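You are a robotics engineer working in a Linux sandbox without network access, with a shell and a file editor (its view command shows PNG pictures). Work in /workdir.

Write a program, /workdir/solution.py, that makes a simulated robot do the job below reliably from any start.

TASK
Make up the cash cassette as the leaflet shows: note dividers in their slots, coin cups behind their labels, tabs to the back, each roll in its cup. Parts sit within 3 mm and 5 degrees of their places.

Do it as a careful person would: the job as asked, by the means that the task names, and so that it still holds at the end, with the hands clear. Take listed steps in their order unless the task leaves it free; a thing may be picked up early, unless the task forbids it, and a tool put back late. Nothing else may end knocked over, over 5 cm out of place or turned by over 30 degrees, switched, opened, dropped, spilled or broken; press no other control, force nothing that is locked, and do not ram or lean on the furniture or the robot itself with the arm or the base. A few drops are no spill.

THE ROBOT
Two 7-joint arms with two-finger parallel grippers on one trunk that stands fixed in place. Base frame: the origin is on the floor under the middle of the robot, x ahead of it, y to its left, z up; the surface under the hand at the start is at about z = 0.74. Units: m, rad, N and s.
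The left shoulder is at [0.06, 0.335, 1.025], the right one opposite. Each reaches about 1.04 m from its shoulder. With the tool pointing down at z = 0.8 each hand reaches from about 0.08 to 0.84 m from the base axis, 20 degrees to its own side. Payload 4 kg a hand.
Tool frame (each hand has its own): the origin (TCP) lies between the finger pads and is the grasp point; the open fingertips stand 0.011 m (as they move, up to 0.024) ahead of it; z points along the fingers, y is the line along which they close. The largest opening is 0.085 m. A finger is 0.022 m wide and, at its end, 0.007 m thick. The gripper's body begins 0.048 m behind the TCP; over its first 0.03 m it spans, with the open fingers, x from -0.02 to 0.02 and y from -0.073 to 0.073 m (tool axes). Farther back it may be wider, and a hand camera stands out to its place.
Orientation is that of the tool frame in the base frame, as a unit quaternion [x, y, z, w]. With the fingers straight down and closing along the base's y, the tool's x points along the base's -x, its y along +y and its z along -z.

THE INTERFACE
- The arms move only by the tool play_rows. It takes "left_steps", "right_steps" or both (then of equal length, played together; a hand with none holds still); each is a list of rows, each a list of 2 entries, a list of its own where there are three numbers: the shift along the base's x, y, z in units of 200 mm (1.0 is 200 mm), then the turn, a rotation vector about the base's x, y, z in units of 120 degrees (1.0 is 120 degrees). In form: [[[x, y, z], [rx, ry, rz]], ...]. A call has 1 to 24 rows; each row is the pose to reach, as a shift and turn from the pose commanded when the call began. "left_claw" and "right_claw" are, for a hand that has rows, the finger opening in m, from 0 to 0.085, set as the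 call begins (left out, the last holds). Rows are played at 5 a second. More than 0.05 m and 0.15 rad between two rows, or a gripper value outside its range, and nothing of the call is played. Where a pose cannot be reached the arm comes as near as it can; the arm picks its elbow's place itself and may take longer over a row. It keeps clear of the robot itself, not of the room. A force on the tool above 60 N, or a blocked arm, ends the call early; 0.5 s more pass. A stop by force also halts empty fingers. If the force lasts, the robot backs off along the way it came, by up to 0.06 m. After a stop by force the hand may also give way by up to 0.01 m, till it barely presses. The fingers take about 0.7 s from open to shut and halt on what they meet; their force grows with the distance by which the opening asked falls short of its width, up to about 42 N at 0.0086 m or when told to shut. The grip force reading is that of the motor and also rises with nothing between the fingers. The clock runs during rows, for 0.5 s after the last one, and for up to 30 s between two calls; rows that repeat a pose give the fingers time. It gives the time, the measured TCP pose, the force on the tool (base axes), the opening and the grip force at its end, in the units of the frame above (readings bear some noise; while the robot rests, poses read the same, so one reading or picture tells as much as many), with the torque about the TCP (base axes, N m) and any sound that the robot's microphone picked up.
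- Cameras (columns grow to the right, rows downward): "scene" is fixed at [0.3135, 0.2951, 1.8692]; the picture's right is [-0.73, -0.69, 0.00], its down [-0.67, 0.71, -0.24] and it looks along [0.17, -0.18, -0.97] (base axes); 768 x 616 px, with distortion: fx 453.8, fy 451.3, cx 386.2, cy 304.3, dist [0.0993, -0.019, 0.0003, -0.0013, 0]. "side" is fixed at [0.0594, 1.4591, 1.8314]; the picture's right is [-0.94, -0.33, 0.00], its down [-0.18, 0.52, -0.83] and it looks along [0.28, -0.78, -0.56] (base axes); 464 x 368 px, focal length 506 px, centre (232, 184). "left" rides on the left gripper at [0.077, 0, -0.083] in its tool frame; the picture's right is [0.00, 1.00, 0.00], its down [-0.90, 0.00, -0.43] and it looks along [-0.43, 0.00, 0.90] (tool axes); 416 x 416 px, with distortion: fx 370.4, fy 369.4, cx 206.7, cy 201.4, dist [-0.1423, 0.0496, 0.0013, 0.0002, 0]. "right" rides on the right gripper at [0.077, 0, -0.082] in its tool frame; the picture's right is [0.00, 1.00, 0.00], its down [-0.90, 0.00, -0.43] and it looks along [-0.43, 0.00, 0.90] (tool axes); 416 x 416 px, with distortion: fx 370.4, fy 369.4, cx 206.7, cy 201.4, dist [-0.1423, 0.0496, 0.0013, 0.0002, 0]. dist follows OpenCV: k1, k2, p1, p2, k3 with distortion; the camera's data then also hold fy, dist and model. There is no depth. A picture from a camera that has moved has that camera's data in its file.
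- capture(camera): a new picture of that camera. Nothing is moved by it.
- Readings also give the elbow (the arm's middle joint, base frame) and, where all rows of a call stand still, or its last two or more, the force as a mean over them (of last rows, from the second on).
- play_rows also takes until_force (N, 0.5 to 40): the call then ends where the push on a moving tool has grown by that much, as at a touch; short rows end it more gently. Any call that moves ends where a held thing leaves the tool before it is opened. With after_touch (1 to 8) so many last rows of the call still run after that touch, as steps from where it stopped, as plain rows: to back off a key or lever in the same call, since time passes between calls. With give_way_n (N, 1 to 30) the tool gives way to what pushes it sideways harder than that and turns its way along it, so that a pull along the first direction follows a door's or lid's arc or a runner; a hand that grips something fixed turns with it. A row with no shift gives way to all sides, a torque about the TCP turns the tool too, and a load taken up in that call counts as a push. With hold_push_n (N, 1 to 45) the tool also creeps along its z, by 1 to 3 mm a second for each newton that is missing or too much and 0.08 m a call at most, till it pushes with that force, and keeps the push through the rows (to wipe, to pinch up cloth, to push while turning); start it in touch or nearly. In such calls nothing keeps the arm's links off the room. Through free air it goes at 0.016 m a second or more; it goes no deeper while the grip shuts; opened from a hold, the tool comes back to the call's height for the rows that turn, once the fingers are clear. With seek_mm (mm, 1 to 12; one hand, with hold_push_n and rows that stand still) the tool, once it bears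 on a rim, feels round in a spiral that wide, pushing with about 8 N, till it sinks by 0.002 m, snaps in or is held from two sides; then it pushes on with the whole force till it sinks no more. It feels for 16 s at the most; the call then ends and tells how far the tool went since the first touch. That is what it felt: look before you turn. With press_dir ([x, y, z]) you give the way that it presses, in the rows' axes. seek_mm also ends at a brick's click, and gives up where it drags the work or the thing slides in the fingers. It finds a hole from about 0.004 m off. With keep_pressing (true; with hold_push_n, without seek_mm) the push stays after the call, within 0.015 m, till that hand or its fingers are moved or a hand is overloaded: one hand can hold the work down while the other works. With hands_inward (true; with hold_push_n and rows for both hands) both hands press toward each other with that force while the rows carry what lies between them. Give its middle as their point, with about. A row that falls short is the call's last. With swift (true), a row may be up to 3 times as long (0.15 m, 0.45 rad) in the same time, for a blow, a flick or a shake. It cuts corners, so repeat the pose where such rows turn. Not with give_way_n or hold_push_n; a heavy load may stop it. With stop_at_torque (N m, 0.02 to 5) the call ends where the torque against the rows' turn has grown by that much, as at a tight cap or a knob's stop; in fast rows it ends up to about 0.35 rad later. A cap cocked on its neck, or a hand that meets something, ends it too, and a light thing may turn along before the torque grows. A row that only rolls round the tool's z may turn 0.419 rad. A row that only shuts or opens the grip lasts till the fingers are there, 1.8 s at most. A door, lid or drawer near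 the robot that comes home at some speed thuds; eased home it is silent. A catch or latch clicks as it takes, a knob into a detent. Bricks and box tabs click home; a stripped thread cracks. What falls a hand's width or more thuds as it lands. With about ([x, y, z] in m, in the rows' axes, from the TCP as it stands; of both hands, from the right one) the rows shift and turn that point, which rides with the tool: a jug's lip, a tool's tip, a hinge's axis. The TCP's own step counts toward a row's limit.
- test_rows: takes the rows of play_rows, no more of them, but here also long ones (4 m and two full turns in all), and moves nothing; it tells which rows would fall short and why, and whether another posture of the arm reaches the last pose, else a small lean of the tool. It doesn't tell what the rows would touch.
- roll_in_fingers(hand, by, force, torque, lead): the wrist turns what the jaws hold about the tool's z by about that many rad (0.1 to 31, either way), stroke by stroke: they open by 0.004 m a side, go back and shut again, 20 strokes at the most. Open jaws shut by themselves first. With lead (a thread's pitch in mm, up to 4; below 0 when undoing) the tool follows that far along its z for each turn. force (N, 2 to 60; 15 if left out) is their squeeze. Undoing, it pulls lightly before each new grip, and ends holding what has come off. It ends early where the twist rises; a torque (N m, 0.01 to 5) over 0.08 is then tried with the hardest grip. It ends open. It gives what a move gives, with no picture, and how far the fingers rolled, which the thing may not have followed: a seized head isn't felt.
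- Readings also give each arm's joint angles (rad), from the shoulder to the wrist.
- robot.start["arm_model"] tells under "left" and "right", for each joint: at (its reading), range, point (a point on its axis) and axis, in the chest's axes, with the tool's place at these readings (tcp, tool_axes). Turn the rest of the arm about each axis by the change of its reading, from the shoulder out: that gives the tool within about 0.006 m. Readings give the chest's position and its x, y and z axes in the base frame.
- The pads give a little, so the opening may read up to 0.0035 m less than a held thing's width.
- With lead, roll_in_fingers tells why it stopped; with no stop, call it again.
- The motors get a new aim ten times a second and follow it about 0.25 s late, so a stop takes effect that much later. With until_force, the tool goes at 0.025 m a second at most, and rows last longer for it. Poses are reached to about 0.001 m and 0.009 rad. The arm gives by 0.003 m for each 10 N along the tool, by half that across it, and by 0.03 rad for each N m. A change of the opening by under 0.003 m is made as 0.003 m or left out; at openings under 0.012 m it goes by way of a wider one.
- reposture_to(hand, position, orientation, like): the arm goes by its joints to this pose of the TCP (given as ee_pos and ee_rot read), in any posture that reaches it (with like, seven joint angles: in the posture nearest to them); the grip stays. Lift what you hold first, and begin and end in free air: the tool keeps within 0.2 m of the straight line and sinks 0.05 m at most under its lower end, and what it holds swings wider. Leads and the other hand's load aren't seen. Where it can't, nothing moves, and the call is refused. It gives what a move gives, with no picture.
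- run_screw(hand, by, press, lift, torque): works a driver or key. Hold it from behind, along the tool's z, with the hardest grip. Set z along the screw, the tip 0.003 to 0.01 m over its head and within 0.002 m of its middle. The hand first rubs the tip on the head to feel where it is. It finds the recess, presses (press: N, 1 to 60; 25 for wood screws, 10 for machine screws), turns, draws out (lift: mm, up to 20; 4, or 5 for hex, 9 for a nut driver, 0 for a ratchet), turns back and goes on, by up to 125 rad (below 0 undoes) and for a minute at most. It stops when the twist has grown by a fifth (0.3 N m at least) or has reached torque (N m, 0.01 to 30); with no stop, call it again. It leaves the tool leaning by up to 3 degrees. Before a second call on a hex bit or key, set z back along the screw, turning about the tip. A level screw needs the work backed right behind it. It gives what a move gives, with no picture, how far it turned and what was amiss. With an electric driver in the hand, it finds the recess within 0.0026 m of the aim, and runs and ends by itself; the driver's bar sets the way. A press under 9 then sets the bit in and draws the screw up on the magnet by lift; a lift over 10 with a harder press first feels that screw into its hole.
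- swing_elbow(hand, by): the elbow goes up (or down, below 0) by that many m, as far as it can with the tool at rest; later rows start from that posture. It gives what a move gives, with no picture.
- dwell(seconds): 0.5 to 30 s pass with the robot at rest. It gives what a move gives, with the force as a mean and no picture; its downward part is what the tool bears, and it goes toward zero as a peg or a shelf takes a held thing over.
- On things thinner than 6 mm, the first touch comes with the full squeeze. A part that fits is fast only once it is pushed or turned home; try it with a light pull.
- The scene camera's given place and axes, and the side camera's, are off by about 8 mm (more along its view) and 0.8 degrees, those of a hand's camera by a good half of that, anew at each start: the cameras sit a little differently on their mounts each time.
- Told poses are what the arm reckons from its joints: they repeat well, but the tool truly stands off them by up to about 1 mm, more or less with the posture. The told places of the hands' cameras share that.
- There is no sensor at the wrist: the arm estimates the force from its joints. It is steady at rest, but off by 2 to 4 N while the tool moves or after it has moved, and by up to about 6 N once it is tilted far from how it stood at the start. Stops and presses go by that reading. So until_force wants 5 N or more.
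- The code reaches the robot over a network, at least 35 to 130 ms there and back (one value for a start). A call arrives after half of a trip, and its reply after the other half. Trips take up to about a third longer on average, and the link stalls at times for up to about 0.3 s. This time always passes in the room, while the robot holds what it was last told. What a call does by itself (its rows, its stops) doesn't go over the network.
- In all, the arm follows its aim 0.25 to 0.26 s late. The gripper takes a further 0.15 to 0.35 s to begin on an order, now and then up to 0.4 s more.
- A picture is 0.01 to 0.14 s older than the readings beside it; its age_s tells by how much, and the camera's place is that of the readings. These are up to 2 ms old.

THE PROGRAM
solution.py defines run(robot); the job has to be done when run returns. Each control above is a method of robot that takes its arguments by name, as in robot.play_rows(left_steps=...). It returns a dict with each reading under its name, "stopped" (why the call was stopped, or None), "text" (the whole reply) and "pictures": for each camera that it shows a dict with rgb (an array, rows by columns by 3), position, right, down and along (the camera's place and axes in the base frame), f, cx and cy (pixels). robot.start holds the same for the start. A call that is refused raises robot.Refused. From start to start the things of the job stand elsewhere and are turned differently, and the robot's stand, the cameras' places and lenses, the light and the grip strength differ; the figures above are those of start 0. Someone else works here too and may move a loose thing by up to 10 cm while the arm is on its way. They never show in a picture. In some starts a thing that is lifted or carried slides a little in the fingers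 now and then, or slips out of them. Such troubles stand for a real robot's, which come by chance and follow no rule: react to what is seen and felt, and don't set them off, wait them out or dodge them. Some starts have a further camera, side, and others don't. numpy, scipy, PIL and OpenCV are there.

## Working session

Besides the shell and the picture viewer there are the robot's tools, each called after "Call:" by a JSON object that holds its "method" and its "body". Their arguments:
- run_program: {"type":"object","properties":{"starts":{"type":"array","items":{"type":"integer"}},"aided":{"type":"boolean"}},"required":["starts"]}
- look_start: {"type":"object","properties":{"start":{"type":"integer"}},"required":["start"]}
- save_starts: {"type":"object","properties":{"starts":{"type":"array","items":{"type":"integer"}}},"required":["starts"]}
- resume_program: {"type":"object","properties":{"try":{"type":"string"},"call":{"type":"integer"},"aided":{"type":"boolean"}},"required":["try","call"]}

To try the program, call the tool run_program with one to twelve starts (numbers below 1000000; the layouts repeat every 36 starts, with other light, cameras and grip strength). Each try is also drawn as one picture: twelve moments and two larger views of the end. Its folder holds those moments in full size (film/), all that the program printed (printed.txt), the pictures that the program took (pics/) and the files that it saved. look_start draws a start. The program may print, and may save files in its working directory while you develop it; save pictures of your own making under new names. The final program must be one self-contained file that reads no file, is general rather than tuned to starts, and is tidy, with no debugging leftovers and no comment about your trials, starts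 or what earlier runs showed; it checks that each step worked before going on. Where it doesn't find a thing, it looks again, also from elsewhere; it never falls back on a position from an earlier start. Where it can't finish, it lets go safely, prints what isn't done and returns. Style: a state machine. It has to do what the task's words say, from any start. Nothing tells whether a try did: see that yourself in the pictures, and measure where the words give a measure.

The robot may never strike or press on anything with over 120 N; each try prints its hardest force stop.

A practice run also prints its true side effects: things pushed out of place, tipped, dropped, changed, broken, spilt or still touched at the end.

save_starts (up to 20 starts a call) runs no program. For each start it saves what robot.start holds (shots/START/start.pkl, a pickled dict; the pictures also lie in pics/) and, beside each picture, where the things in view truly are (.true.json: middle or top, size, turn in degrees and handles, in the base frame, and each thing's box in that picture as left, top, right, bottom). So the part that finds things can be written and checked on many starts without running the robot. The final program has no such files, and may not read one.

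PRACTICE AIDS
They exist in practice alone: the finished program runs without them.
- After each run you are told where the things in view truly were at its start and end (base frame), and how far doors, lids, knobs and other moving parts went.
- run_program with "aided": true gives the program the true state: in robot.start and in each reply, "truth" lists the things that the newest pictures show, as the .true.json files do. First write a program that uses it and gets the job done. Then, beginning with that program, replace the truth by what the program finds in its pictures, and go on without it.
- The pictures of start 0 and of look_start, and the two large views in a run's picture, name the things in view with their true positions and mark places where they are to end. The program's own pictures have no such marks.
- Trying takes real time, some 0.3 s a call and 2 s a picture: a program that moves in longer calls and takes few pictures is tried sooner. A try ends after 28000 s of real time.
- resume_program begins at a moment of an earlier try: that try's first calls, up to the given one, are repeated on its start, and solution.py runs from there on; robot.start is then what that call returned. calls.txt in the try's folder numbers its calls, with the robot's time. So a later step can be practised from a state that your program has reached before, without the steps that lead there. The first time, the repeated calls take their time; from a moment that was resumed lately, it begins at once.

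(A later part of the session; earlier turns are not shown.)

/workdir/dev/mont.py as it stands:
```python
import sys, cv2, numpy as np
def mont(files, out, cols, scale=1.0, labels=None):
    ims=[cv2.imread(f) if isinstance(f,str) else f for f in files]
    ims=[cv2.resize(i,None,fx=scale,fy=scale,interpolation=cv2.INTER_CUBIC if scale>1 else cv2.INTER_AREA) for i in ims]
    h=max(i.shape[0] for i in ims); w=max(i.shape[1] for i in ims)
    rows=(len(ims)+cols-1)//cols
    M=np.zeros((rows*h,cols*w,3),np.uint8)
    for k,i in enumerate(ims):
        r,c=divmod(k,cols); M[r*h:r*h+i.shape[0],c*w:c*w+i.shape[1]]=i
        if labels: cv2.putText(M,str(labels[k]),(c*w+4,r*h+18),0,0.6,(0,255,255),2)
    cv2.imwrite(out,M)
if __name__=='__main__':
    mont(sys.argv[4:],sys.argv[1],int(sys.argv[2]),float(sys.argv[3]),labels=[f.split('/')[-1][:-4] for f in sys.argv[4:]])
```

View /workdir/view/sc0.png

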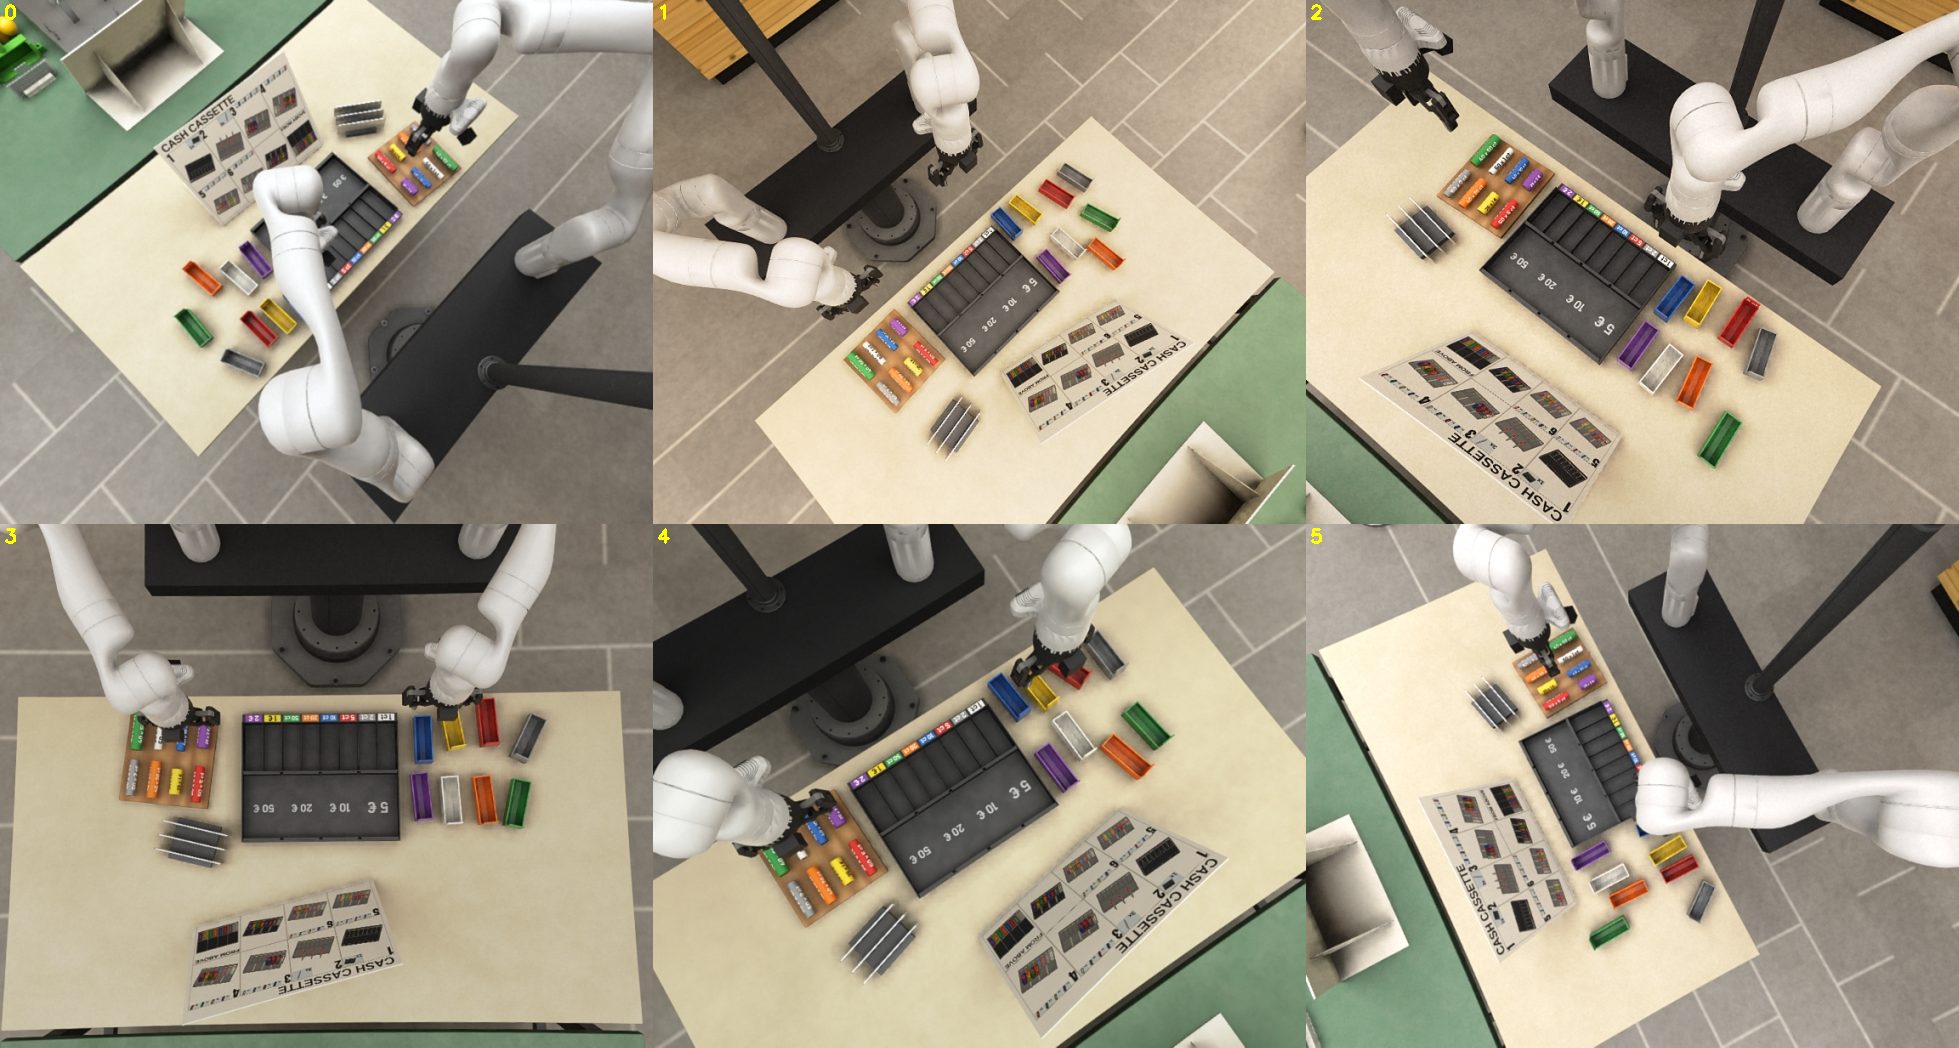

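View /workdir/view/sc1.png

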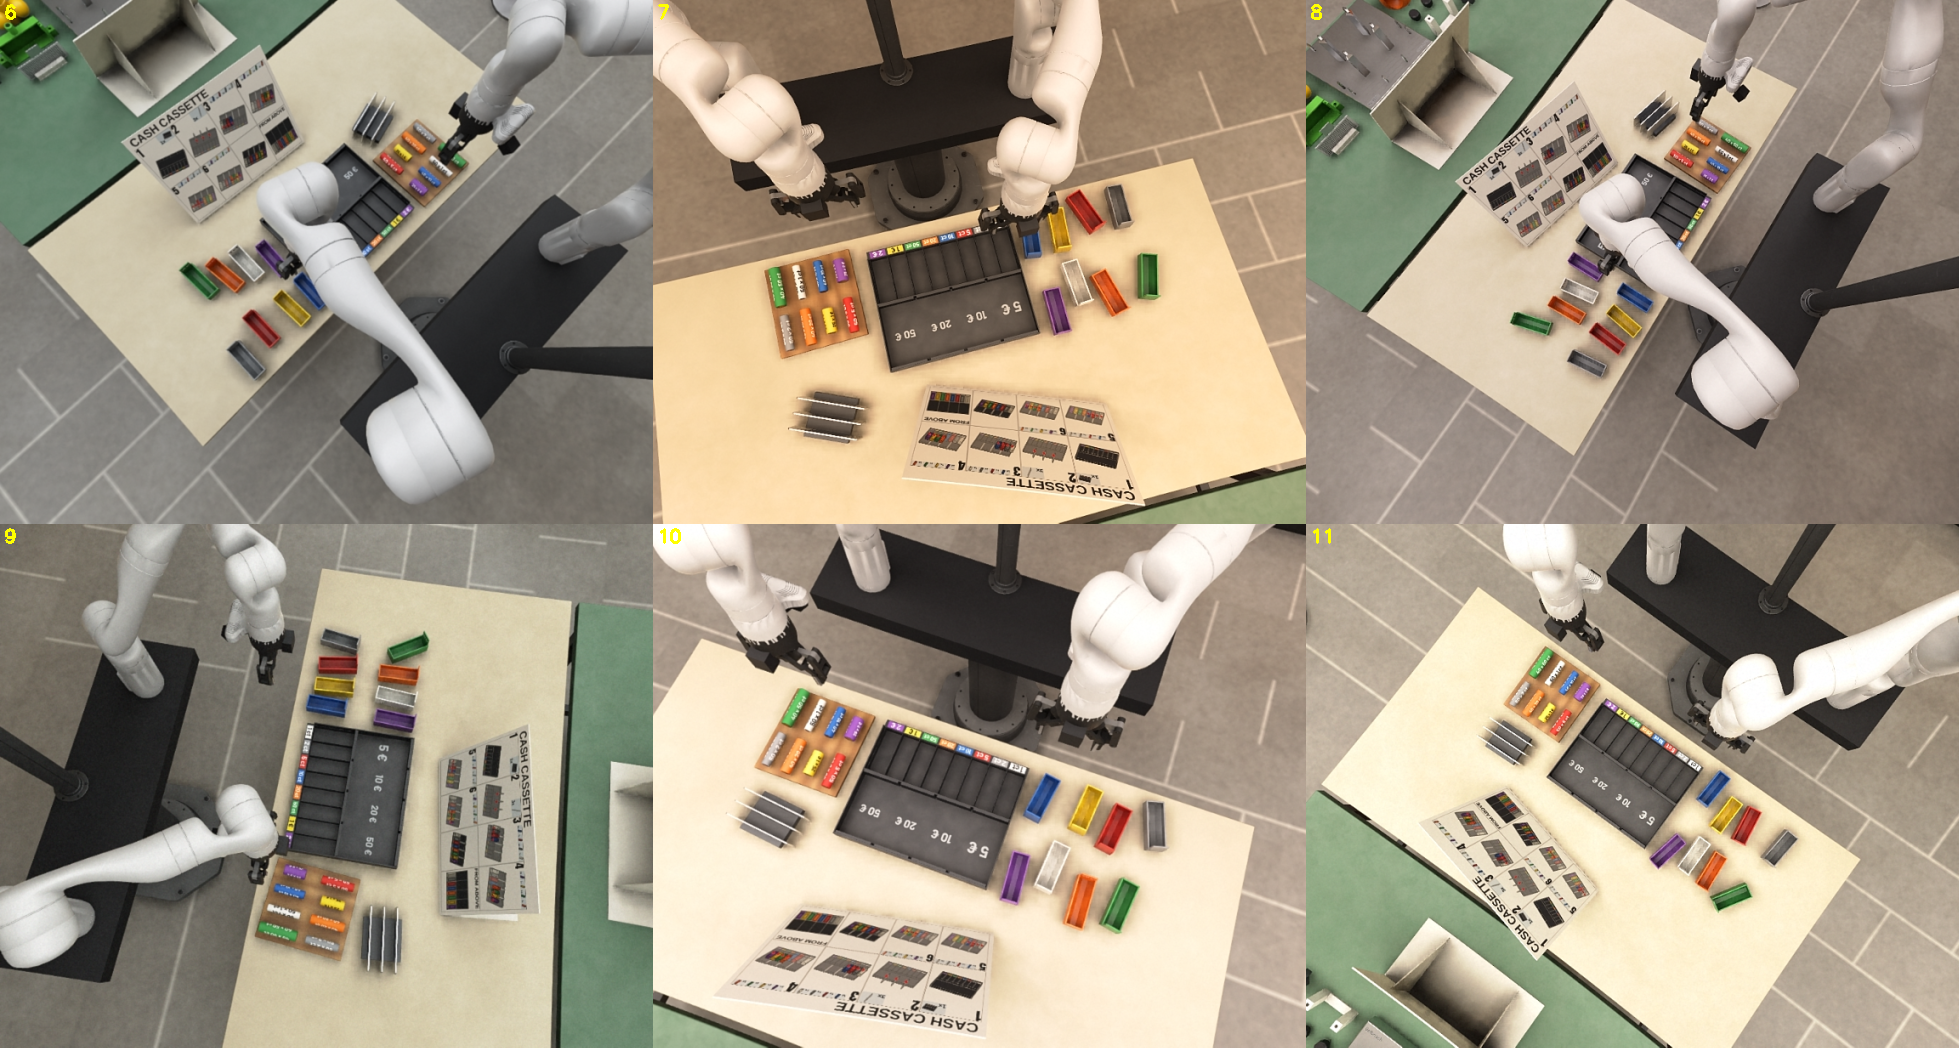

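```bash
cd /workdir; python3 - <<'E'
import json,pickle,collections,numpy as np,os
D=collections.defaultdict(list)
for i in range(36):
    T={}
    for c in ['scene','left','right','side']:
        f=f'shots/{i}/pics/000_{c}.true.json'
        if not os.path.exists(f): print('no',f); continue
        j=json.load(open(f))
        if set(j)!={'time_s','things'}: print(j.keys())
        for t in j['things']: T[(t['name'],tuple(t.get('centre',t.get('top',[]))))]=t
    for (n,_),t in T.items(): D[n].append(t['centre']+[t['yaw']]+t['foot_top_z']+t['size'])
    s=pickle.load(open(f'shots/{i}/start.pkl','rb'))
    d=[t for t in T.values() if t['name']=='note divider']
    p=s['pictures']
    print(i,len(T),d[1]['centre'],[t['yaw'] for t in d],s['left_ee_pos'],s['right_ee_pos'],p['scene']['position'],p['scene']['f'],p['left']['f'],p['right']['f'],p['left']['rgb'].shape[:2],p['scene']['rgb'].shape[:2])
np.set_printoptions(suppress=True,linewidth=200)
for n,v in D.items():
    v=np.array(v); print(n,len(v),v.min(0),v.max(0))
E
```

```text
0 16 [0.748, -0.33, 0.769] [-127.0, -127.0, -127.0] [0.5228, 0.1485, 1.0143] [0.4866, -0.2424, 1.0404] [0.3135 0.2951 1.8692] 453.8 370.4 370.4 (416, 416) (616, 768)
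1 16 [0.885, -0.31, 0.769] [-82.0, -82.0, -82.0] [0.4372, 0.1424, 1.0779] [0.4943, -0.2265, 1.0278] [ 0.7626 -0.0906  1.9196] 442.9 370.4 370.4 (416, 416) (616, 768)
2 16 [0.683, -0.41, 0.769] [-98.0, -98.0, -98.0] [0.436, 0.1471, 1.084] [0.5102, -0.3762, 1.0687] [0.7275 0.2561 1.8434] 557.2 370.4 370.4 (416, 416) (616, 768)
3 16 [0.776, -0.338, 0.769] [-104.0, -104.0, -104.0] [0.5107, 0.1861, 0.9897] [0.5447, -0.3102, 0.9858] [ 0.7988 -0.0341  2.272 ] 774.0 370.4 370.4 (416, 416) (616, 768)
4 16 [0.756, -0.191, 0.769] [-76.0, -76.0, -76.0] [0.518, 0.3535, 1.0187] [0.525, -0.1403, 1.0348] [0.7361 0.0631 1.8581] 586.1 370.4 370.4 (416, 416) (616, 768)
5 16 [0.696, -0.316, 0.769] [-77.0, -77.0, -77.0] [0.4253, 0.1742, 1.0725] [0.4837, -0.2481, 1.0474] [0.4726 0.1774 1.909 ] 446.7 370.4 370.4 (416, 416) (616, 768)
6 16 [0.72, -0.253, 0.769] [-75.0, -75.0, -75.0] [0.4844, 0.2463, 1.0733] [0.4275, -0.1699, 1.0655] [0.3196 0.3658 1.8655] 450.8 370.4 370.4 (416, 416) (616, 768)
7 16 [0.789, -0.329, 0.769] [-114.0, -114.0, -114.0] [0.5211, 0.1543, 1.0292] [0.4236, -0.1789, 1.0789] [0.7818 0.0022 1.9309] 571.2 370.4 370.4 (416, 416) (616, 768)
8 16 [0.694, -0.294, 0.769] [-103.0, -103.0, -103.0] [0.4904, 0.2336, 1.0307] [0.5257, -0.2515, 0.989] [0.3452 0.395  1.8861] 426.2 370.4 370.4 (416, 416) (616, 768)
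9 16 [0.814, -0.257, 0.769] [-85.0, -85.0, -85.0] [0.4611, 0.2876, 1.0578] [0.5272, -0.1316, 1.0193] [ 0.6897 -0.3023  2.1745] 643.7 370.4 370.4 (416, 416) (616, 768)
10 16 [0.742, -0.274, 0.769] [-97.0, -97.0, -97.0] [0.469, 0.2755, 1.0861] [0.4915, -0.231, 1.0265] [0.8116 0.2332 1.847 ] 571.8 370.4 370.4 (416, 416) (616, 768)
11 16 [0.761, -0.388, 0.769] [-88.0, -88.0, -88.0] [0.4525, 0.0839, 1.0658] [0.4528, -0.3014, 1.0566] [0.6806 0.0573 1.9533] 470.7 370.4 370.4 (416, 416) (616, 768)
12 16 [0.796, -0.227, 0.769] [-97.0, -97.0, -97.0] [0.4747, 0.2637, 0.9997] [0.428, -0.1674, 1.065] [0.3588 0.3646 1.901 ] 465.4 370.4 370.4 (416, 416) (616, 768)
13 16 [0.814, -0.3, 0.769] [-113.0, -113.0, -113.0] [0.5195, 0.1561, 0.9877] [0.4302, -0.1623, 1.057] [ 0.2211 -0.3344  2.1276] 696.9 370.4 370.4 (416, 416) (616, 768)
14 16 [0.724, -0.31, 0.769] [-59.0, -59.0, -59.0] [0.4241, 0.1773, 1.0629] [0.4862, -0.243, 1.0259] [0.7992 0.2561 1.8298] 574.6 370.4 370.4 (416, 416) (616, 768)
15 16 [0.744, -0.313, 0.769] [-91.0, -91.0, -91.0] [0.5211, 0.153, 0.9904] [0.4912, -0.2318, 1.0706] [0.9368 0.0344 2.2334] 819.3 370.4 370.4 (416, 416) (616, 768)
16 16 [0.74, -0.303, 0.769] [-113.0, -113.0, -113.0] [0.5005, 0.2109, 1.0553] [0.5057, -0.1989, 1.0209] [0.3222 0.3705 1.8607] 451.8 370.4 370.4 (416, 416) (616, 768)
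17 16 [0.839, -0.306, 0.769] [-115.0, -115.0, -115.0] [0.5128, 0.1784, 1.0279] [0.4265, -0.1732, 1.0789] [ 0.6877 -0.015   1.8951] 487.5 370.4 370.4 (416, 416) (616, 768)
18 16 [0.766, -0.202, 0.769] [-116.0, -116.0, -116.0] [0.4902, 0.2344, 0.9877] [0.4517, -0.0819, 1.0356] [0.8742 0.2421 1.8604] 603.4 370.4 370.4 (416, 416) (616, 768)
19 16 [0.74, -0.417, 0.769] [-113.0, -113.0, -113.0] [0.4545, 0.0691, 1.0775] [0.4776, -0.4065, 1.0004] [0.177  0.3135 2.169 ] 821.0 370.4 370.4 (416, 416) (616, 768)
20 16 [0.787, -0.264, 0.769] [-76.0, -76.0, -76.0] [0.5055, 0.1995, 0.9898] [0.4952, -0.2245, 0.9868] [0.4157 0.3938 1.9051] 425.3 370.4 370.4 (416, 416) (616, 768)
21 16 [0.72, -0.415, 0.769] [-68.0, -68.0, -68.0] [0.4361, 0.1449, 1.08] [0.4737, -0.2665, 1.0512] [ 0.6909 -0.06    1.9654] 508.4 370.4 370.4 (416, 416) (616, 768)
22 16 [0.915, -0.264, 0.769] [-90.0, -90.0, -90.0] [0.477, 0.2601, 1.0541] [0.4941, -0.2269, 1.0346] [0.2329 0.3963 2.1781] 665.8 370.4 370.4 (416, 416) (616, 768)
23 16 [0.852, -0.342, 0.769] [-79.0, -79.0, -79.0] [0.4394, 0.1358, 1.0691] [0.4244, -0.1769, 1.0673] [0.3651 0.202  1.8733] 556.5 370.4 370.4 (416, 416) (616, 768)
24 16 [0.808, -0.321, 0.769] [-129.0, -129.0, -129.0] [0.4942, 0.2272, 1.0513] [0.4248, -0.1728, 1.0777] [0.86   0.0531 1.8843] 606.5 370.4 370.4 (416, 416) (616, 768)
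25 16 [0.808, -0.403, 0.769] [-79.0, -79.0, -79.0] [0.5245, 0.1433, 0.9934] [0.463, -0.3581, 1.0455] [ 0.8881 -0.0084  1.8701] 570.8 370.4 370.4 (416, 416) (616, 768)
26 16 [0.712, -0.327, 0.769] [-58.0, -58.0, -58.0] [0.4332, 0.1542, 1.063] [0.4143, -0.1997, 1.0799] [0.2589 0.2787 1.8734] 451.3 370.4 370.4 (416, 416) (616, 768)
27 16 [0.731, -0.291, 0.769] [-57.0, -57.0, -57.0] [0.5243, 0.1427, 1.0036] [0.487, -0.2414, 1.0178] [0.3266 0.3243 1.8701] 449.6 370.4 370.4 (416, 416) (616, 768)
28 16 [0.819, -0.361, 0.769] [-60.0, -60.0, -60.0] [0.4539, 0.0765, 1.0241] [0.4766, -0.2615, 1.0715] [ 0.8229 -0.2891  1.8317] 443.9 370.4 370.4 (416, 416) (616, 768)
29 16 [0.786, -0.236, 0.769] [-63.0, -63.0, -63.0] [0.4988, 0.2169, 1.0545] [0.4876, -0.2406, 1.0122] [0.1857 0.3824 2.1535] 727.3 370.4 370.4 (416, 416) (616, 768)
30 16 [0.864, -0.4, 0.769] [-97.0, -97.0, -97.0] [0.4523, 0.0825, 1.0886] [0.5101, -0.3407, 0.9942] [0.3782 0.1087 1.893 ] 504.1 370.4 370.4 (416, 416) (616, 768)
31 16 [0.781, -0.386, 0.769] [-105.0, -105.0, -105.0] [0.4531, 0.0775, 1.0729] [0.4977, -0.3083, 1.0066] [0.3394 0.2886 1.8404] 462.3 370.4 370.4 (416, 416) (616, 768)
32 16 [0.727, -0.34, 0.769] [-82.0, -82.0, -82.0] [0.5339, 0.103, 1.0039] [0.4518, -0.3021, 1.036] [0.3113 0.3106 1.824 ] 449.6 370.4 370.4 (416, 416) (616, 768)
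33 16 [0.667, -0.308, 0.769] [-79.0, -79.0, -79.0] [0.5129, 0.1807, 0.9875] [0.493, -0.2295, 1.0281] [0.556  0.3314 1.8531] 500.8 370.4 370.4 (416, 416) (616, 768)
34 16 [0.789, -0.294, 0.769] [-108.0, -108.0, -108.0] [0.5003, 0.2122, 0.9812] [0.4885, -0.2387, 1.0574] [0.3004 0.3771 1.8388] 494.5 370.4 370.4 (416, 416) (616, 768)
35 16 [0.841, -0.364, 0.769] [-116.0, -116.0, -116.0] [0.4291, 0.1657, 1.0748] [0.5071, -0.2963, 1.0113] [ 0.4879 -0.3936  1.8301] 421.2 370.4 370.4 (416, 416) (616, 768)
note divider 108 [   0.636   -0.43     0.769 -129.       0.745    0.793    0.155    0.003    0.048] [  0.947  -0.183   0.769 -57.      0.745   0.793   0.155   0.003   0.048]
one cent cup 36 [  0.569   0.202   0.767 -99.      0.74    0.794   0.04    0.11    0.054] [  0.768   0.409   0.767 -81.      0.74    0.794   0.04    0.11    0.054]
two cent cup 36 [   0.411    0.357    0.767 -122.       0.74     0.794    0.04     0.11     0.054] [  0.599   0.588   0.767 102.      0.74    0.794   0.04    0.11    0.054]
five cent cup 36 [   0.409    0.28     0.767 -104.       0.74     0.794    0.04     0.11     0.054] [ 0.598  0.478  0.767 92.     0.74   0.794  0.04   0.11   0.054]
ten cent cup 36 [   0.41     0.134    0.767 -104.       0.74     0.794    0.04     0.11     0.054] [  0.593   0.342   0.767 -81.      0.74    0.794   0.04    0.11    0.054]
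twenty cent cup 36 [  0.571   0.272   0.767 -93.      0.74    0.794   0.04    0.11    0.054] [ 0.841  0.476  0.767 90.     0.74   0.794  0.04   0.11   0.054]
fifty cent cup 36 [   0.579    0.346    0.767 -121.       0.74     0.794    0.04     0.11     0.054] [ 0.774  0.582  0.767 91.     0.74   0.794  0.04   0.11   0.054]
one euro cup 36 [  0.41    0.203   0.767 -98.      0.74    0.794   0.04    0.11    0.054] [  0.602   0.418   0.767 -75.      0.74    0.794   0.04    0.11    0.054]
two euro cup 36 [   0.57     0.134    0.767 -102.       0.74     0.794    0.04     0.11     0.054] [  0.767   0.338   0.767 -78.      0.74    0.794   0.04    0.11    0.054]
one cent roll 36 [  0.412  -0.485   0.758 -99.      0.749   0.768   0.017   0.017   0.084] [  0.577  -0.233   0.758 -82.      0.749   0.768   0.017   0.017   0.084]
two cent roll 36 [  0.524  -0.539   0.76  -99.      0.749   0.77    0.019   0.019   0.084] [  0.694  -0.284   0.76  -82.      0.749   0.77    0.019   0.019   0.084]
five cent roll 36 [  0.521  -0.39    0.761 -99.      0.75    0.772   0.022   0.022   0.084] [  0.691  -0.135   0.761 -82.      0.75    0.772   0.022   0.022   0.084]
ten cent roll 36 [  0.413  -0.434   0.76  -99.      0.75    0.771   0.02    0.02    0.078] [  0.573  -0.182   0.76  -82.      0.75    0.771   0.02    0.02    0.078]
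twenty cent roll 36 [  0.524  -0.49    0.761 -99.      0.75    0.773   0.023   0.023   0.086] [  0.688  -0.235   0.761 -82.      0.75    0.773   0.023   0.023   0.086]
```

Call:
{"method": "look_start", "body": {"start": 10}}

```text
time_s: 0.0
left_ee_pos: [0.469, 0.2755, 1.0861]
left_ee_rot: [-0.001, 1.0, 0.0, -0.001]
left_contact_force: [0.0, 0.0, 0.0]
left_wrist_torque: [0.0, 0.0, 0.0]
left_gripper_width: 0.085
left_grip_force: 0.1
left_joint angles: [-0.539, 0.393, -1.0, 1.426, 0.328, 1.501, 2.693]
left_elbow: [0.1891, 0.4171, 1.416]
right_ee_pos: [0.4915, -0.231, 1.0265]
right_ee_rot: [-0.001, 1.0, -0.002, 0.001]
right_contact_force: [0.0, 0.0, 0.0]
right_wrist_torque: [0.0, 0.0, 0.0]
right_gripper_width: 0.085
right_grip_force: 0.0
right_joint angles: [-0.447, 0.567, -1.121, 1.482, 0.515, 1.412, 2.45]
right_elbow: [0.2559, -0.433, 1.3831]
chest position: [0.0, 0.0, 1.0249]
chest axes: [[1.0, 0.0004, 0.0], [-0.0004, 1.0, 0.0], [0.0, 0.0, 1.0]]
pictures: runs/003_start10/pics/000_scene.png, runs/003_start10/pics/000_right.png, runs/003_start10/pics/000_left.png, runs/003_start10/pics/000_side.png
```

View /workdir/runs/003_start10/pics/000_scene.png

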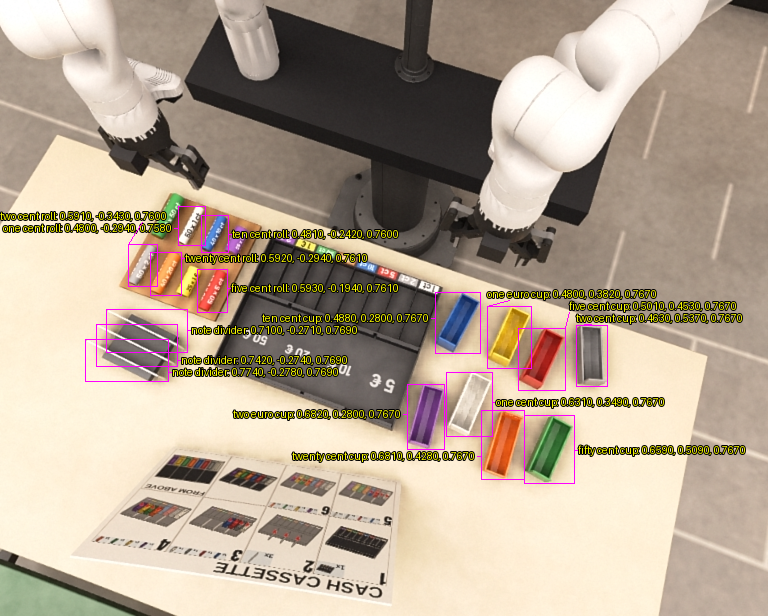

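```bash
cd /workdir; python3 - <<'E'
import json,pickle,collections,numpy as np,os
for i in range(36):
    j=json.load(open(f'shots/{i}/pics/000_scene.true.json'))
    c=[t for t in j['things'] if 'cup' in t['name']]
    P=np.array([t['centre'][:2] for t in c])
    d=np.linalg.norm(P[:,None]-P[None],axis=2)+np.eye(len(P))
    print(i,[int(t['yaw']) for t in c], round(d.min(),3))
E
```

```text
0 [-88, -68, -90, -95, -87, -95, -89, -97] 0.064
1 [-88, -80, -79, -92, -86, -74, -84, -93] 0.076
2 [-92, -76, 92, -91, -79, -89, -85, -89] 0.067
3 [-87, -116, -86, -89, -84, -103, -80, -85] 0.068
4 [-89, -88, -70, -86, -76, -84, -85, -88] 0.066
5 [-90, -54, -91, -99, -92, -89, -87, -88] 0.064
6 [-91, -90, -90, -93, -85, -88, -88, -94] 0.067
7 [-87, -93, -72, -98, -77, -108, -96, -91] 0.073
8 [-82, -83, -94, -91, -88, -76, -98, -90] 0.069
9 [-95, -99, -81, -92, -88, -58, -87, -93] 0.062
10 [-96, -74, -98, -99, 90, -99, -96, -86] 0.074
11 [-90, -95, -82, -93, -86, -121, -91, -102] 0.066
12 [-99, -120, -99, -81, -83, -109, -89, -94] 0.065
13 [-87, -90, -89, -85, -87, -106, -91, -88] 0.064
14 [-90, -73, -86, -88, -82, 63, -89, -90] 0.065
15 [-97, -70, -86, -90, -87, -67, -84, -98] 0.065
16 [-81, -67, -88, -94, -91, 91, -89, -93] 0.065
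17 [-91, -106, -88, -98, -90, -66, -89, -89] 0.067
18 [-88, -74, -90, -96, -82, -56, -92, -78] 0.061
19 [-86, -91, -104, -87, -87, -101, -94, -95] 0.069
20 [-92, -106, -99, -90, -89, -96, -90, -97] 0.085
21 [-93, -122, 92, -96, -88, -97, -90, -89] 0.061
22 [-96, -96, -84, -103, -89, -118, -89, -97] 0.067
23 [-86, 62, -88, -87, -91, -78, -89, -93] 0.062
24 [-87, -75, -91, -86, -79, -87, -88, -90] 0.072
25 [-86, -78, -93, -91, -89, -98, -95, -93] 0.069
26 [-86, -96, -74, -104, -79, 88, -87, -92] 0.081
27 [-95, 102, -83, -95, -87, -99, -94, -92] 0.081
28 [-85, -112, -94, -97, -81, -84, -88, -86] 0.075
29 [-85, -70, -84, -97, -89, -111, -89, -93] 0.069
30 [-86, -94, -92, -96, -93, -109, -80, -90] 0.065
31 [-90, 45, -90, -86, -90, -105, -85, -92] 0.076
32 [-83, -114, -88, -93, -78, -66, -89, -94] 0.064
33 [-87, -92, -74, -88, -87, -90, -91, -102] 0.07
34 [-93, 99, -87, -97, -85, -106, -75, -95] 0.071
35 [-82, -85, -86, -93, -84, -71, -94, -93] 0.07
```

```bash
cd /workdir; cat > dev/base.py <<'E'
import numpy as np, cv2, pickle
from scipy.spatial.transform import Rotation as Rot, Slerp
DOWN=Rot.from_quat([0,1,0,0])
def ori(yaw=0,pitch=0,roll=0):
    return Rot.from_euler('z',yaw,degrees=True)*Rot.from_euler('y',-pitch,degrees=True)*Rot.from_euler('x',roll,degrees=True)*DOWN
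class R:
    def __init__(s,robot):
        s.r=robot; s.last=robot.start; s.n=0
        s.cmd={h:(np.array(s.last[h+'_ee_pos']),Rot.from_quat(s.last[h+'_ee_rot'])) for h in('left','right')}
    def sync(s,h): s.cmd[h]=(np.array(s.last[h+'_ee_pos']),Rot.from_quat(s.last[h+'_ee_rot']))
    def go(s,h,p,q=None,claw=None,step=0.04,hold=0,**kw):
        p0,q0=s.cmd[h]; p=np.array(p,float); q=q0 if q is None else q
        rv=(q*q0.inv()).as_rotvec()
        n=max(1,int(np.ceil(max(np.linalg.norm(p-p0)/step,np.linalg.norm(rv)/0.13))))
        poses=[(p0+(p-p0)*k/n,Rot.from_rotvec(rv*k/n)*q0) for k in range(1,n+1)]+[(p,q)]*hold
        while poses:
            ch,poses=poses[:24],poses[24:]
            a,b=s.cmd[h]
            rows=[[((x-a)/0.2).tolist(),((y*b.inv()).as_rotvec()/np.radians(120)).tolist()] for x,y in ch]
            k={h+'_steps':rows}
            if claw is not None:k[h+'_claw']=claw
            s.last=s.r.play_rows(**k,**kw); s.cmd[h]=ch[-1]
            if s.last['stopped']:
                print('STOP',s.last['stopped']); s.sync(h); break
        L=s.last
        print(h,'t',L['time_s'],'aim',p.round(4),'err mm',((np.array(L[h+'_ee_pos'])-p)*1000).round(1),'rot',np.degrees((Rot.from_quat(L[h+'_ee_rot'])*q.inv()).as_rotvec()).round(2),'F',L[h+'_contact_force'],'w',L[h+'_gripper_width'],L[h+'_grip_force'],L[h+'_joint angles'],list(L.get('pictures',{})))
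        return L
    def cap(s,c,name):
        o=s.r.capture(camera=c); p=o['pictures'][c]
        d=dict(p); d['read']={k:v for k,v in o.items() if k not in('pictures',)}
        pickle.dump(d,open(name+'.pkl','wb')); cv2.imwrite(name+'.png',p['rgb'][...,::-1]); return o
    def look(s,h,target,dist,name,yaw=0,pitch=0,**kw):
        q=ori(yaw,pitch); al=q.apply([-0.43,0,0.903])
        p=np.array(target)-al*dist-q.apply([0.077,0,-0.083])
        s.go(h,p,q,hold=1,**kw); return s.cap(h,name)
E
cat dev/base.py > solution.py; cat >> solution.py <<'E'
def run(robot):
    r=R(robot)
    print(robot.start.get('truth'))
    o=r.look('left',[0.96,0.2,0.87],0.33,'leaf0',yaw=10,pitch=25)
    print(o['text']); print(o.keys())
    r.look('left',[0.98,0.0,0.87],0.33,'leaf1',yaw=10,pitch=25)
    r.look('left',[0.58,0.05,0.76],0.45,'cas0',pitch=-25)
    r.look('left',[0.66,0.13,0.76],0.24,'cas1',pitch=0)
    r.look('left',[0.50,0.13,0.76],0.24,'cas2',pitch=0)
    r.look('left',[0.66,0.39,0.76],0.24,'cup0',pitch=0)
    r.look('left',[0.58,0.40,0.76],0.42,'cup1',pitch=-25)
    r.look('left',[0.66,0.39,0.76],0.24,'cup2',pitch=10,yaw=-80)
    r.look('left',[0.58,0.15,0.76],0.24,'cas3',pitch=10,yaw=-80)
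    r.look('left',[0.58,0.40,0.76],0.42,'cup3',pitch=0)
    o=r.look('right',[0.54,-0.27,0.76],0.3,'roll0',pitch=-25)
    print(o.get('truth'))
    r.look('right',[0.54,-0.27,0.76],0.22,'roll1',pitch=15)
    r.look('right',[0.742,-0.274,0.76],0.24,'div0',pitch=0)
    r.look('right',[0.742,-0.274,0.76],0.24,'div1',pitch=0,yaw=80)
    r.look('right',[0.742,-0.274,0.76],0.3,'div2',pitch=-25,yaw=0)
    r.cap('scene','scene')
E
```

```text
(no output)
```

Call:
{"method": "run_program", "body": {"starts": [10], "aided": true}}

```text
start 10: the program ran to its end; ended at 35 s after 31 calls; force stops 0; side effects: none; picture: runs/004_start10/film.png
truly, at the start (base frame, m): note divider middle [0.71, -0.271, 0.769], turned -97.0 degrees; note divider middle [0.742, -0.274, 0.769], turned -97.0 degrees; note divider middle [0.774, -0.278, 0.769], turned -97.0 degrees; one cent cup middle [0.631, 0.349, 0.767], turned -96.0 degrees; two cent cup middle [0.463, 0.537, 0.767], turned -74.0 degrees; five cent cup middle [0.501, 0.453, 0.767], turned -98.0 degrees; ten cent cup middle [0.488, 0.28, 0.767], turned -99.0 degrees; twenty cent cup middle [0.681, 0.428, 0.767], turned 90.0 degrees; fifty cent cup middle [0.659, 0.509, 0.767], turned -99.0 degrees; one euro cup middle [0.48, 0.382, 0.767], turned -96.0 degrees; two euro cup middle [0.682, 0.28, 0.767], turned -86.0 degrees; one cent roll middle [0.48, -0.294, 0.758], turned -91.0 degrees; two cent roll middle [0.591, -0.343, 0.76], turned -91.0 degrees; five cent roll middle [0.593, -0.194, 0.761], turned -91.0 degrees; ten cent roll middle [0.481, -0.242, 0.76], turned -91.0 degrees; twenty cent roll middle [0.592, -0.294, 0.761], turned -91.0 degrees
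truly, at the end (base frame, m): note divider middle [0.71, -0.271, 0.769], turned -97.0 degrees; note divider middle [0.742, -0.274, 0.769], turned -97.0 degrees; note divider middle [0.774, -0.278, 0.769], turned -97.0 degrees; one cent cup middle [0.631, 0.349, 0.767], turned -96.0 degrees; two cent cup middle [0.463, 0.537, 0.767], turned -74.0 degrees; five cent cup middle [0.501, 0.453, 0.767], turned -98.0 degrees; ten cent cup middle [0.488, 0.28, 0.767], turned -99.0 degrees; twenty cent cup middle [0.681, 0.428, 0.767], turned 90.0 degrees; fifty cent cup middle [0.659, 0.509, 0.767], turned -99.0 degrees; one euro cup middle [0.48, 0.382, 0.767], turned -96.0 degrees; two euro cup middle [0.682, 0.28, 0.767], turned -86.0 degrees; one cent roll middle [0.48, -0.294, 0.758], turned -91.0 degrees; two cent roll middle [0.591, -0.343, 0.76], turned -91.0 degrees; five cent roll middle [0.593, -0.194, 0.761], turned -91.0 degrees; ten cent roll middle [0.481, -0.242, 0.76], turned -91.0 degrees; twenty cent roll middle [0.592, -0.294, 0.761], turned -91.0 degrees
4], 'yaw': -96.0, 'tilt': 0, 'foot_top_z': [0.74, 0.794]}, {'name': 'two cent cup', 'centre': [0.463, 0.537, 0.767], 'size': [0.04, 0.11, 0.054], 'yaw': -74.0, 'tilt': 0, 'foot_top_z': [0.74, 0.794]}, {'name': 'five cent cup', 'centre': [0.501, 0.453, 0.767], 'size': [0.04, 0.11, 0.054], 'yaw': -98.0, 'tilt': 0, 'foot_top_z': [0.74, 0.794]}, {'name': 'ten cent cup', 'centre': [0.488, 0.28, 0.767], 'size': [0.04, 0.11, 0.054], 'yaw': -99.0, 'tilt': 0, 'foot_top_z': [0.74, 0.794]}, {'name': 'twenty cent cup', 'centre': [0.681, 0.428, 0.767], 'size': [0.04, 0.11, 0.054], 'yaw': 90.0, 'tilt': 0, 'foot_top_z': [0.74, 0.794]}, {'name': 'fifty cent cup', 'centre': [0.659, 0.509, 0.767], 'size': [0.04, 0.11, 0.054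], 'yaw': -99.0, 'tilt': 0, 'foot_top_z': [0.74, 0.794]}, {'name': 'one euro cup', 'centre': [0.48, 0.382, 0.767], 'size': [0.04, 0.11, 0.054], 'yaw': -96.0, 'tilt': 0, 'foot_top_z': [0.74, 0.794]}, {'name': 'two euro cup', 'centre': [0.682, 0.28, 0.767], 'size': [0.04, 0.11, 0.054], 'yaw': -86.0, 'tilt': 0, 'foot_top_z': [0.74, 0.794]}, {'name': 'one cent roll', 'centre': [0.48, -0.294, 0.758], 'size': [0.017, 0.017, 0.084], 'yaw': -91.0, 'tilt': 90, 'foot_top_z': [0.749, 0.768]}, {'name': 'two cent roll', 'centre': [0.591, -0.343, 0.76], 'size': [0.019, 0.019, 0.084], 'yaw': -91.0, 'tilt': 90, 'foot_top_z': [0.749, 0.77]}, {'name': 'five cent roll', 'centre': [0.593, -0.194, 0.761], 'size': [0.022, 0.022, 0.084], 'yaw': -91.0, 'tilt': 90, 'foot_top_z': [0.75, 0.772]}, {'name': 'ten cent roll', 'centre': [0.481, -0.242, 0.76], 'size': [0.02, 0.02, 0.078], 'yaw': -91.0, 'tilt': 90, 'foot_top_z': [0.75, 0.771]}, {'name': 'twenty cent roll', 'centre': [0.592, -0.294, 0.761], 'size': [0.023, 0.023, 0.086], 'yaw': -91.0, 'tilt': 90, 'foot_top_z': [0.75, 0.773]}]
right t 28.5 aim [ 0.4931 -0.27    0.8672] err mm [-0.2 -0.4  0.3] rot [ 0.1  -0.06  0.13] F [0.1, 0.9, -0.5] w 0.085 0.1 [-0.553, 0.648, -1.044, 2.053, 1.052, 0.738, 2.012] []
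right t 30.8 aim [ 0.7158 -0.274   0.8937] err mm [ 0.2 -0.9  1.2] rot [0.   0.   0.11] F [0.5, 0.2, 0.5] w 0.085 0.0 [-0.18, 1.126, -0.963, 0.749, 0.836, 1.536, 2.73] []
right t 32.9 aim [ 0.7375 -0.2998  0.8937] err mm [-15.6  18.2   0.1] rot [  0.18   0.15 -56.35] F [-1.0, 1.0, -0.4] w 0.085 0.1 [-0.222, 1.3, -1.518, 0.703, 1.351, 1.744, 3.061] []
right t 34.7 aim [ 0.7743 -0.274   0.9523] err mm [-43.   -0.9 -43. ] rot [ -2.87 -18.45   2.99] F [0.4, 0.3, 0.5] w 0.085 0.0 [0.108, 1.323, -1.36, 0.019, 1.405, 1.934, 3.068] []
```

```bash
cd /workdir; ls -R runs/004_start10 | head -90; cut -c1-300 runs/004_start10/printed.txt; cat runs/004_start10/calls.txt | cut -c1-200 | head
```

```text
runs/004_start10:
calls.txt
cas0.pkl
cas0.png
cas1.pkl
cas1.png
cas2.pkl
cas2.png
cas3.pkl
cas3.png
cup0.pkl
cup0.png
cup1.pkl
cup1.png
cup2.pkl
cup2.png
cup3.pkl
cup3.png
div0.pkl
div0.png
div1.pkl
div1.png
div2.pkl
div2.png
film
film.png
leaf0.pkl
leaf0.png
leaf1.pkl
leaf1.png
pics
printed.txt
roll0.pkl
roll0.png
roll1.pkl
roll1.png
scene.pkl
scene.png
solution.py

runs/004_start10/film:
00_0s.png
01_5s.png
02_5s.png
03_11s.png
04_18s.png
05_18s.png
06_24s.png
07_24s.png
08_31s.png
09_35s.png
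10_35s.png
11_35s.png

runs/004_start10/pics:
000_left.json
000_left.png
000_right.json
000_right.png
000_scene.json
000_scene.png
000_side.json
000_side.png
002_left.json
002_left.png
004_left.json
004_left.png
007_left.json
007_left.png
009_left.json
009_left.png
012_left.json
012_left.png
014_left.json
014_left.png
016_left.json
016_left.png
019_left.json
019_left.png
021_left.json
021_left.png
024_left.json
024_left.png
026_right.json
026_right.png
028_right.json
028_right.png
031_right.json
031_right.png
033_right.json
[{'name': 'note divider', 'centre': [0.71, -0.271, 0.769], 'size': [0.155, 0.003, 0.048], 'yaw': -97.0, 'tilt': 0, 'foot_top_z': [0.745, 0.793]}, {'name': 'note divider', 'centre': [0.742, -0.274, 0.769], 'size': [0.155, 0.003, 0.048], 'yaw': -97.0, 'tilt': 0, 'foot_top_z': [0.745, 0.793]}, {'name':
left t 2.8 aim [0.8126 0.174  1.0374] err mm [ 0.1 -0.2 -0. ] rot [0.21 0.1  0.15] F [0.4, -0.2, -0.9] w 0.085 0.1 [0.148, 0.993, -0.653, 0.476, 0.794, 1.398, 2.532] []
taken
dict_keys(['stopped', 'text', 'taken', 'truth', 'pictures'])
left t 4.2 aim [ 0.8326 -0.026   1.0374] err mm [-14.3 132.   -0.9] rot [-0.04 -0.4  -0.14] F [1.0, 0.0, -0.8] w 0.085 0.0 [0.354, 1.145, -0.597, 0.079, 0.813, 1.552, 2.608] []
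left t 5.4 aim [0.6111 0.05   1.1023] err mm [183.9  63.5 -60.9] rot [  3.67 -45.95   8.36] F [0.7, -0.4, -1.0] w 0.085 0.2 [0.344, 1.131, -0.579, 0.058, 0.75, 1.644, 2.651] []
left t 8.7 aim [0.6338 0.13   0.8937] err mm [184.3  64.3 -60.6] rot [ -0.35 -45.58   8.95] F [1.6, 0.2, -1.8] w 0.085 0.0 [0.127, 0.96, -0.271, 1.421, 1.66, 0.414, 1.292] []
left t 10.6 aim [0.4738 0.13   0.8937] err mm [184.6  64.4 -60.5] rot [ -0.35 -45.69   9.07] F [1.1, 0.7, -1.0] w 0.085 0.0 [0.087, 0.789, -0.426, 1.984, 2.168, 0.675, 0.651] []
left t 13.1 aim [0.6338 0.39   0.8937] err mm [184.1  64.1 -60.7] rot [ -0.35 -45.58   9.07] F [0.9, 0.4, -1.0] w 0.085 0.2 [-0.319, 0.935, -0.213, 1.468, 2.375, 0.054, 0.878] []
left t 15.4 aim [0.6113 0.4    1.0723] err mm [183.9  64.5 -59.5] rot [  3.73 -46.06   8.11] F [1.6, -0.2, -1.2] w 0.085 0.0 [-0.009, 0.894, 0.574, 0.7, 2.627, -1.267, 0.225] []
left t 18.3 aim [0.6515 0.4383 0.8871] err mm [171.4  53.3  -7.7] rot [-36.11  -7.63  32.96] F [-0.2, 0.5, -0.6] w 0.085 0.0 [-0.497, 1.457, 0.101, 0.038, 2.239, -1.574, 1.253] []
left t 21.2 aim [0.5715 0.1983 0.8871] err mm [171.   53.2  -7.3] rot [-36.02  -7.54  32.85] F [0.7, 0.4, -1.5] w 0.085 0.0 [-0.197, 0.89, -0.007, 1.349, 2.094, -0.878, 1.677] []
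left t 24.4 aim [0.4764 0.4    1.0563] err mm [171.3  52.6  -6.8] rot [  7.21 -36.88  31.91] F [1.1, 0.3, -0.9] w 0.085 0.1 [0.728, 0.565, 1.285, 1.684, 2.41, -0.689, 0.182] []
right t 26.3 aim [ 0.5723 -0.27    0.9523] err mm [-0.3  0.   0. ] rot [ 0.22  0.07 -0.05] F [0.5, 0.8, 0.6] w 0.085 0.1 [-0.178, 1.058, -0.916, 0.778, 0.576, 1.944, 2.693] []
[{'name': 'note divider', 'centre': [0.71, -0.271, 0.769], 'size': [0.155, 0.003, 0.048], 'yaw': -97.0, 'tilt': 0, 'foot_top_z': [0.745, 0.793]}, {'name': 'note divider', 'centre': [0.742, -0.274, 0.769], 'size': [0.155, 0.003, 0.048], 'yaw': -97.0, 'tilt': 0, 'foot_top_z': [0.745, 0.793]}, {'name':
right t 28.5 aim [ 0.4931 -0.27    0.8672] err mm [-0.2 -0.4  0.3] rot [ 0.1  -0.06  0.13] F [0.1, 0.9, -0.5] w 0.085 0.1 [-0.553, 0.648, -1.044, 2.053, 1.052, 0.738, 2.012] []
right t 30.8 aim [ 0.7158 -0.274   0.8937] err mm [ 0.2 -0.9  1.2] rot [0.   0.   0.11] F [0.5, 0.2, 0.5] w 0.085 0.0 [-0.18, 1.126, -0.963, 0.749, 0.836, 1.536, 2.73] []
right t 32.9 aim [ 0.7375 -0.2998  0.8937] err mm [-15.6  18.2   0.1] rot [  0.18   0.15 -56.35] F [-1.0, 1.0, -0.4] w 0.085 0.1 [-0.222, 1.3, -1.518, 0.703, 1.351, 1.744, 3.061] []
right t 34.7 aim [ 0.7743 -0.274   0.9523] err mm [-43.   -0.9 -43. ] rot [ -2.87 -18.45   2.99] F [0.4, 0.3, 0.5] w 0.085 0.0 [0.108, 1.323, -1.36, 0.019, 1.405, 1.934, 3.068] []
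1 2.8 s play_rows
2 2.9 s capture
3 4.2 s play_rows
4 4.3 s capture
5 5.4 s play_rows
6 5.5 s capture
7 8.7 s play_rows
8 8.8 s capture
9 10.6 s play_rows
10 10.7 s capture
```

```bash
cd /workdir; R=runs/004_start10; python3 dev/mont.py view/a.png 2 2 $R/leaf0.png $R/leaf1.png;  python3 dev/mont.py view/b.png 2 2 $R/roll0.png $R/roll1.png $R/div0.png $R/div1.png
```

```text
(no output)
```

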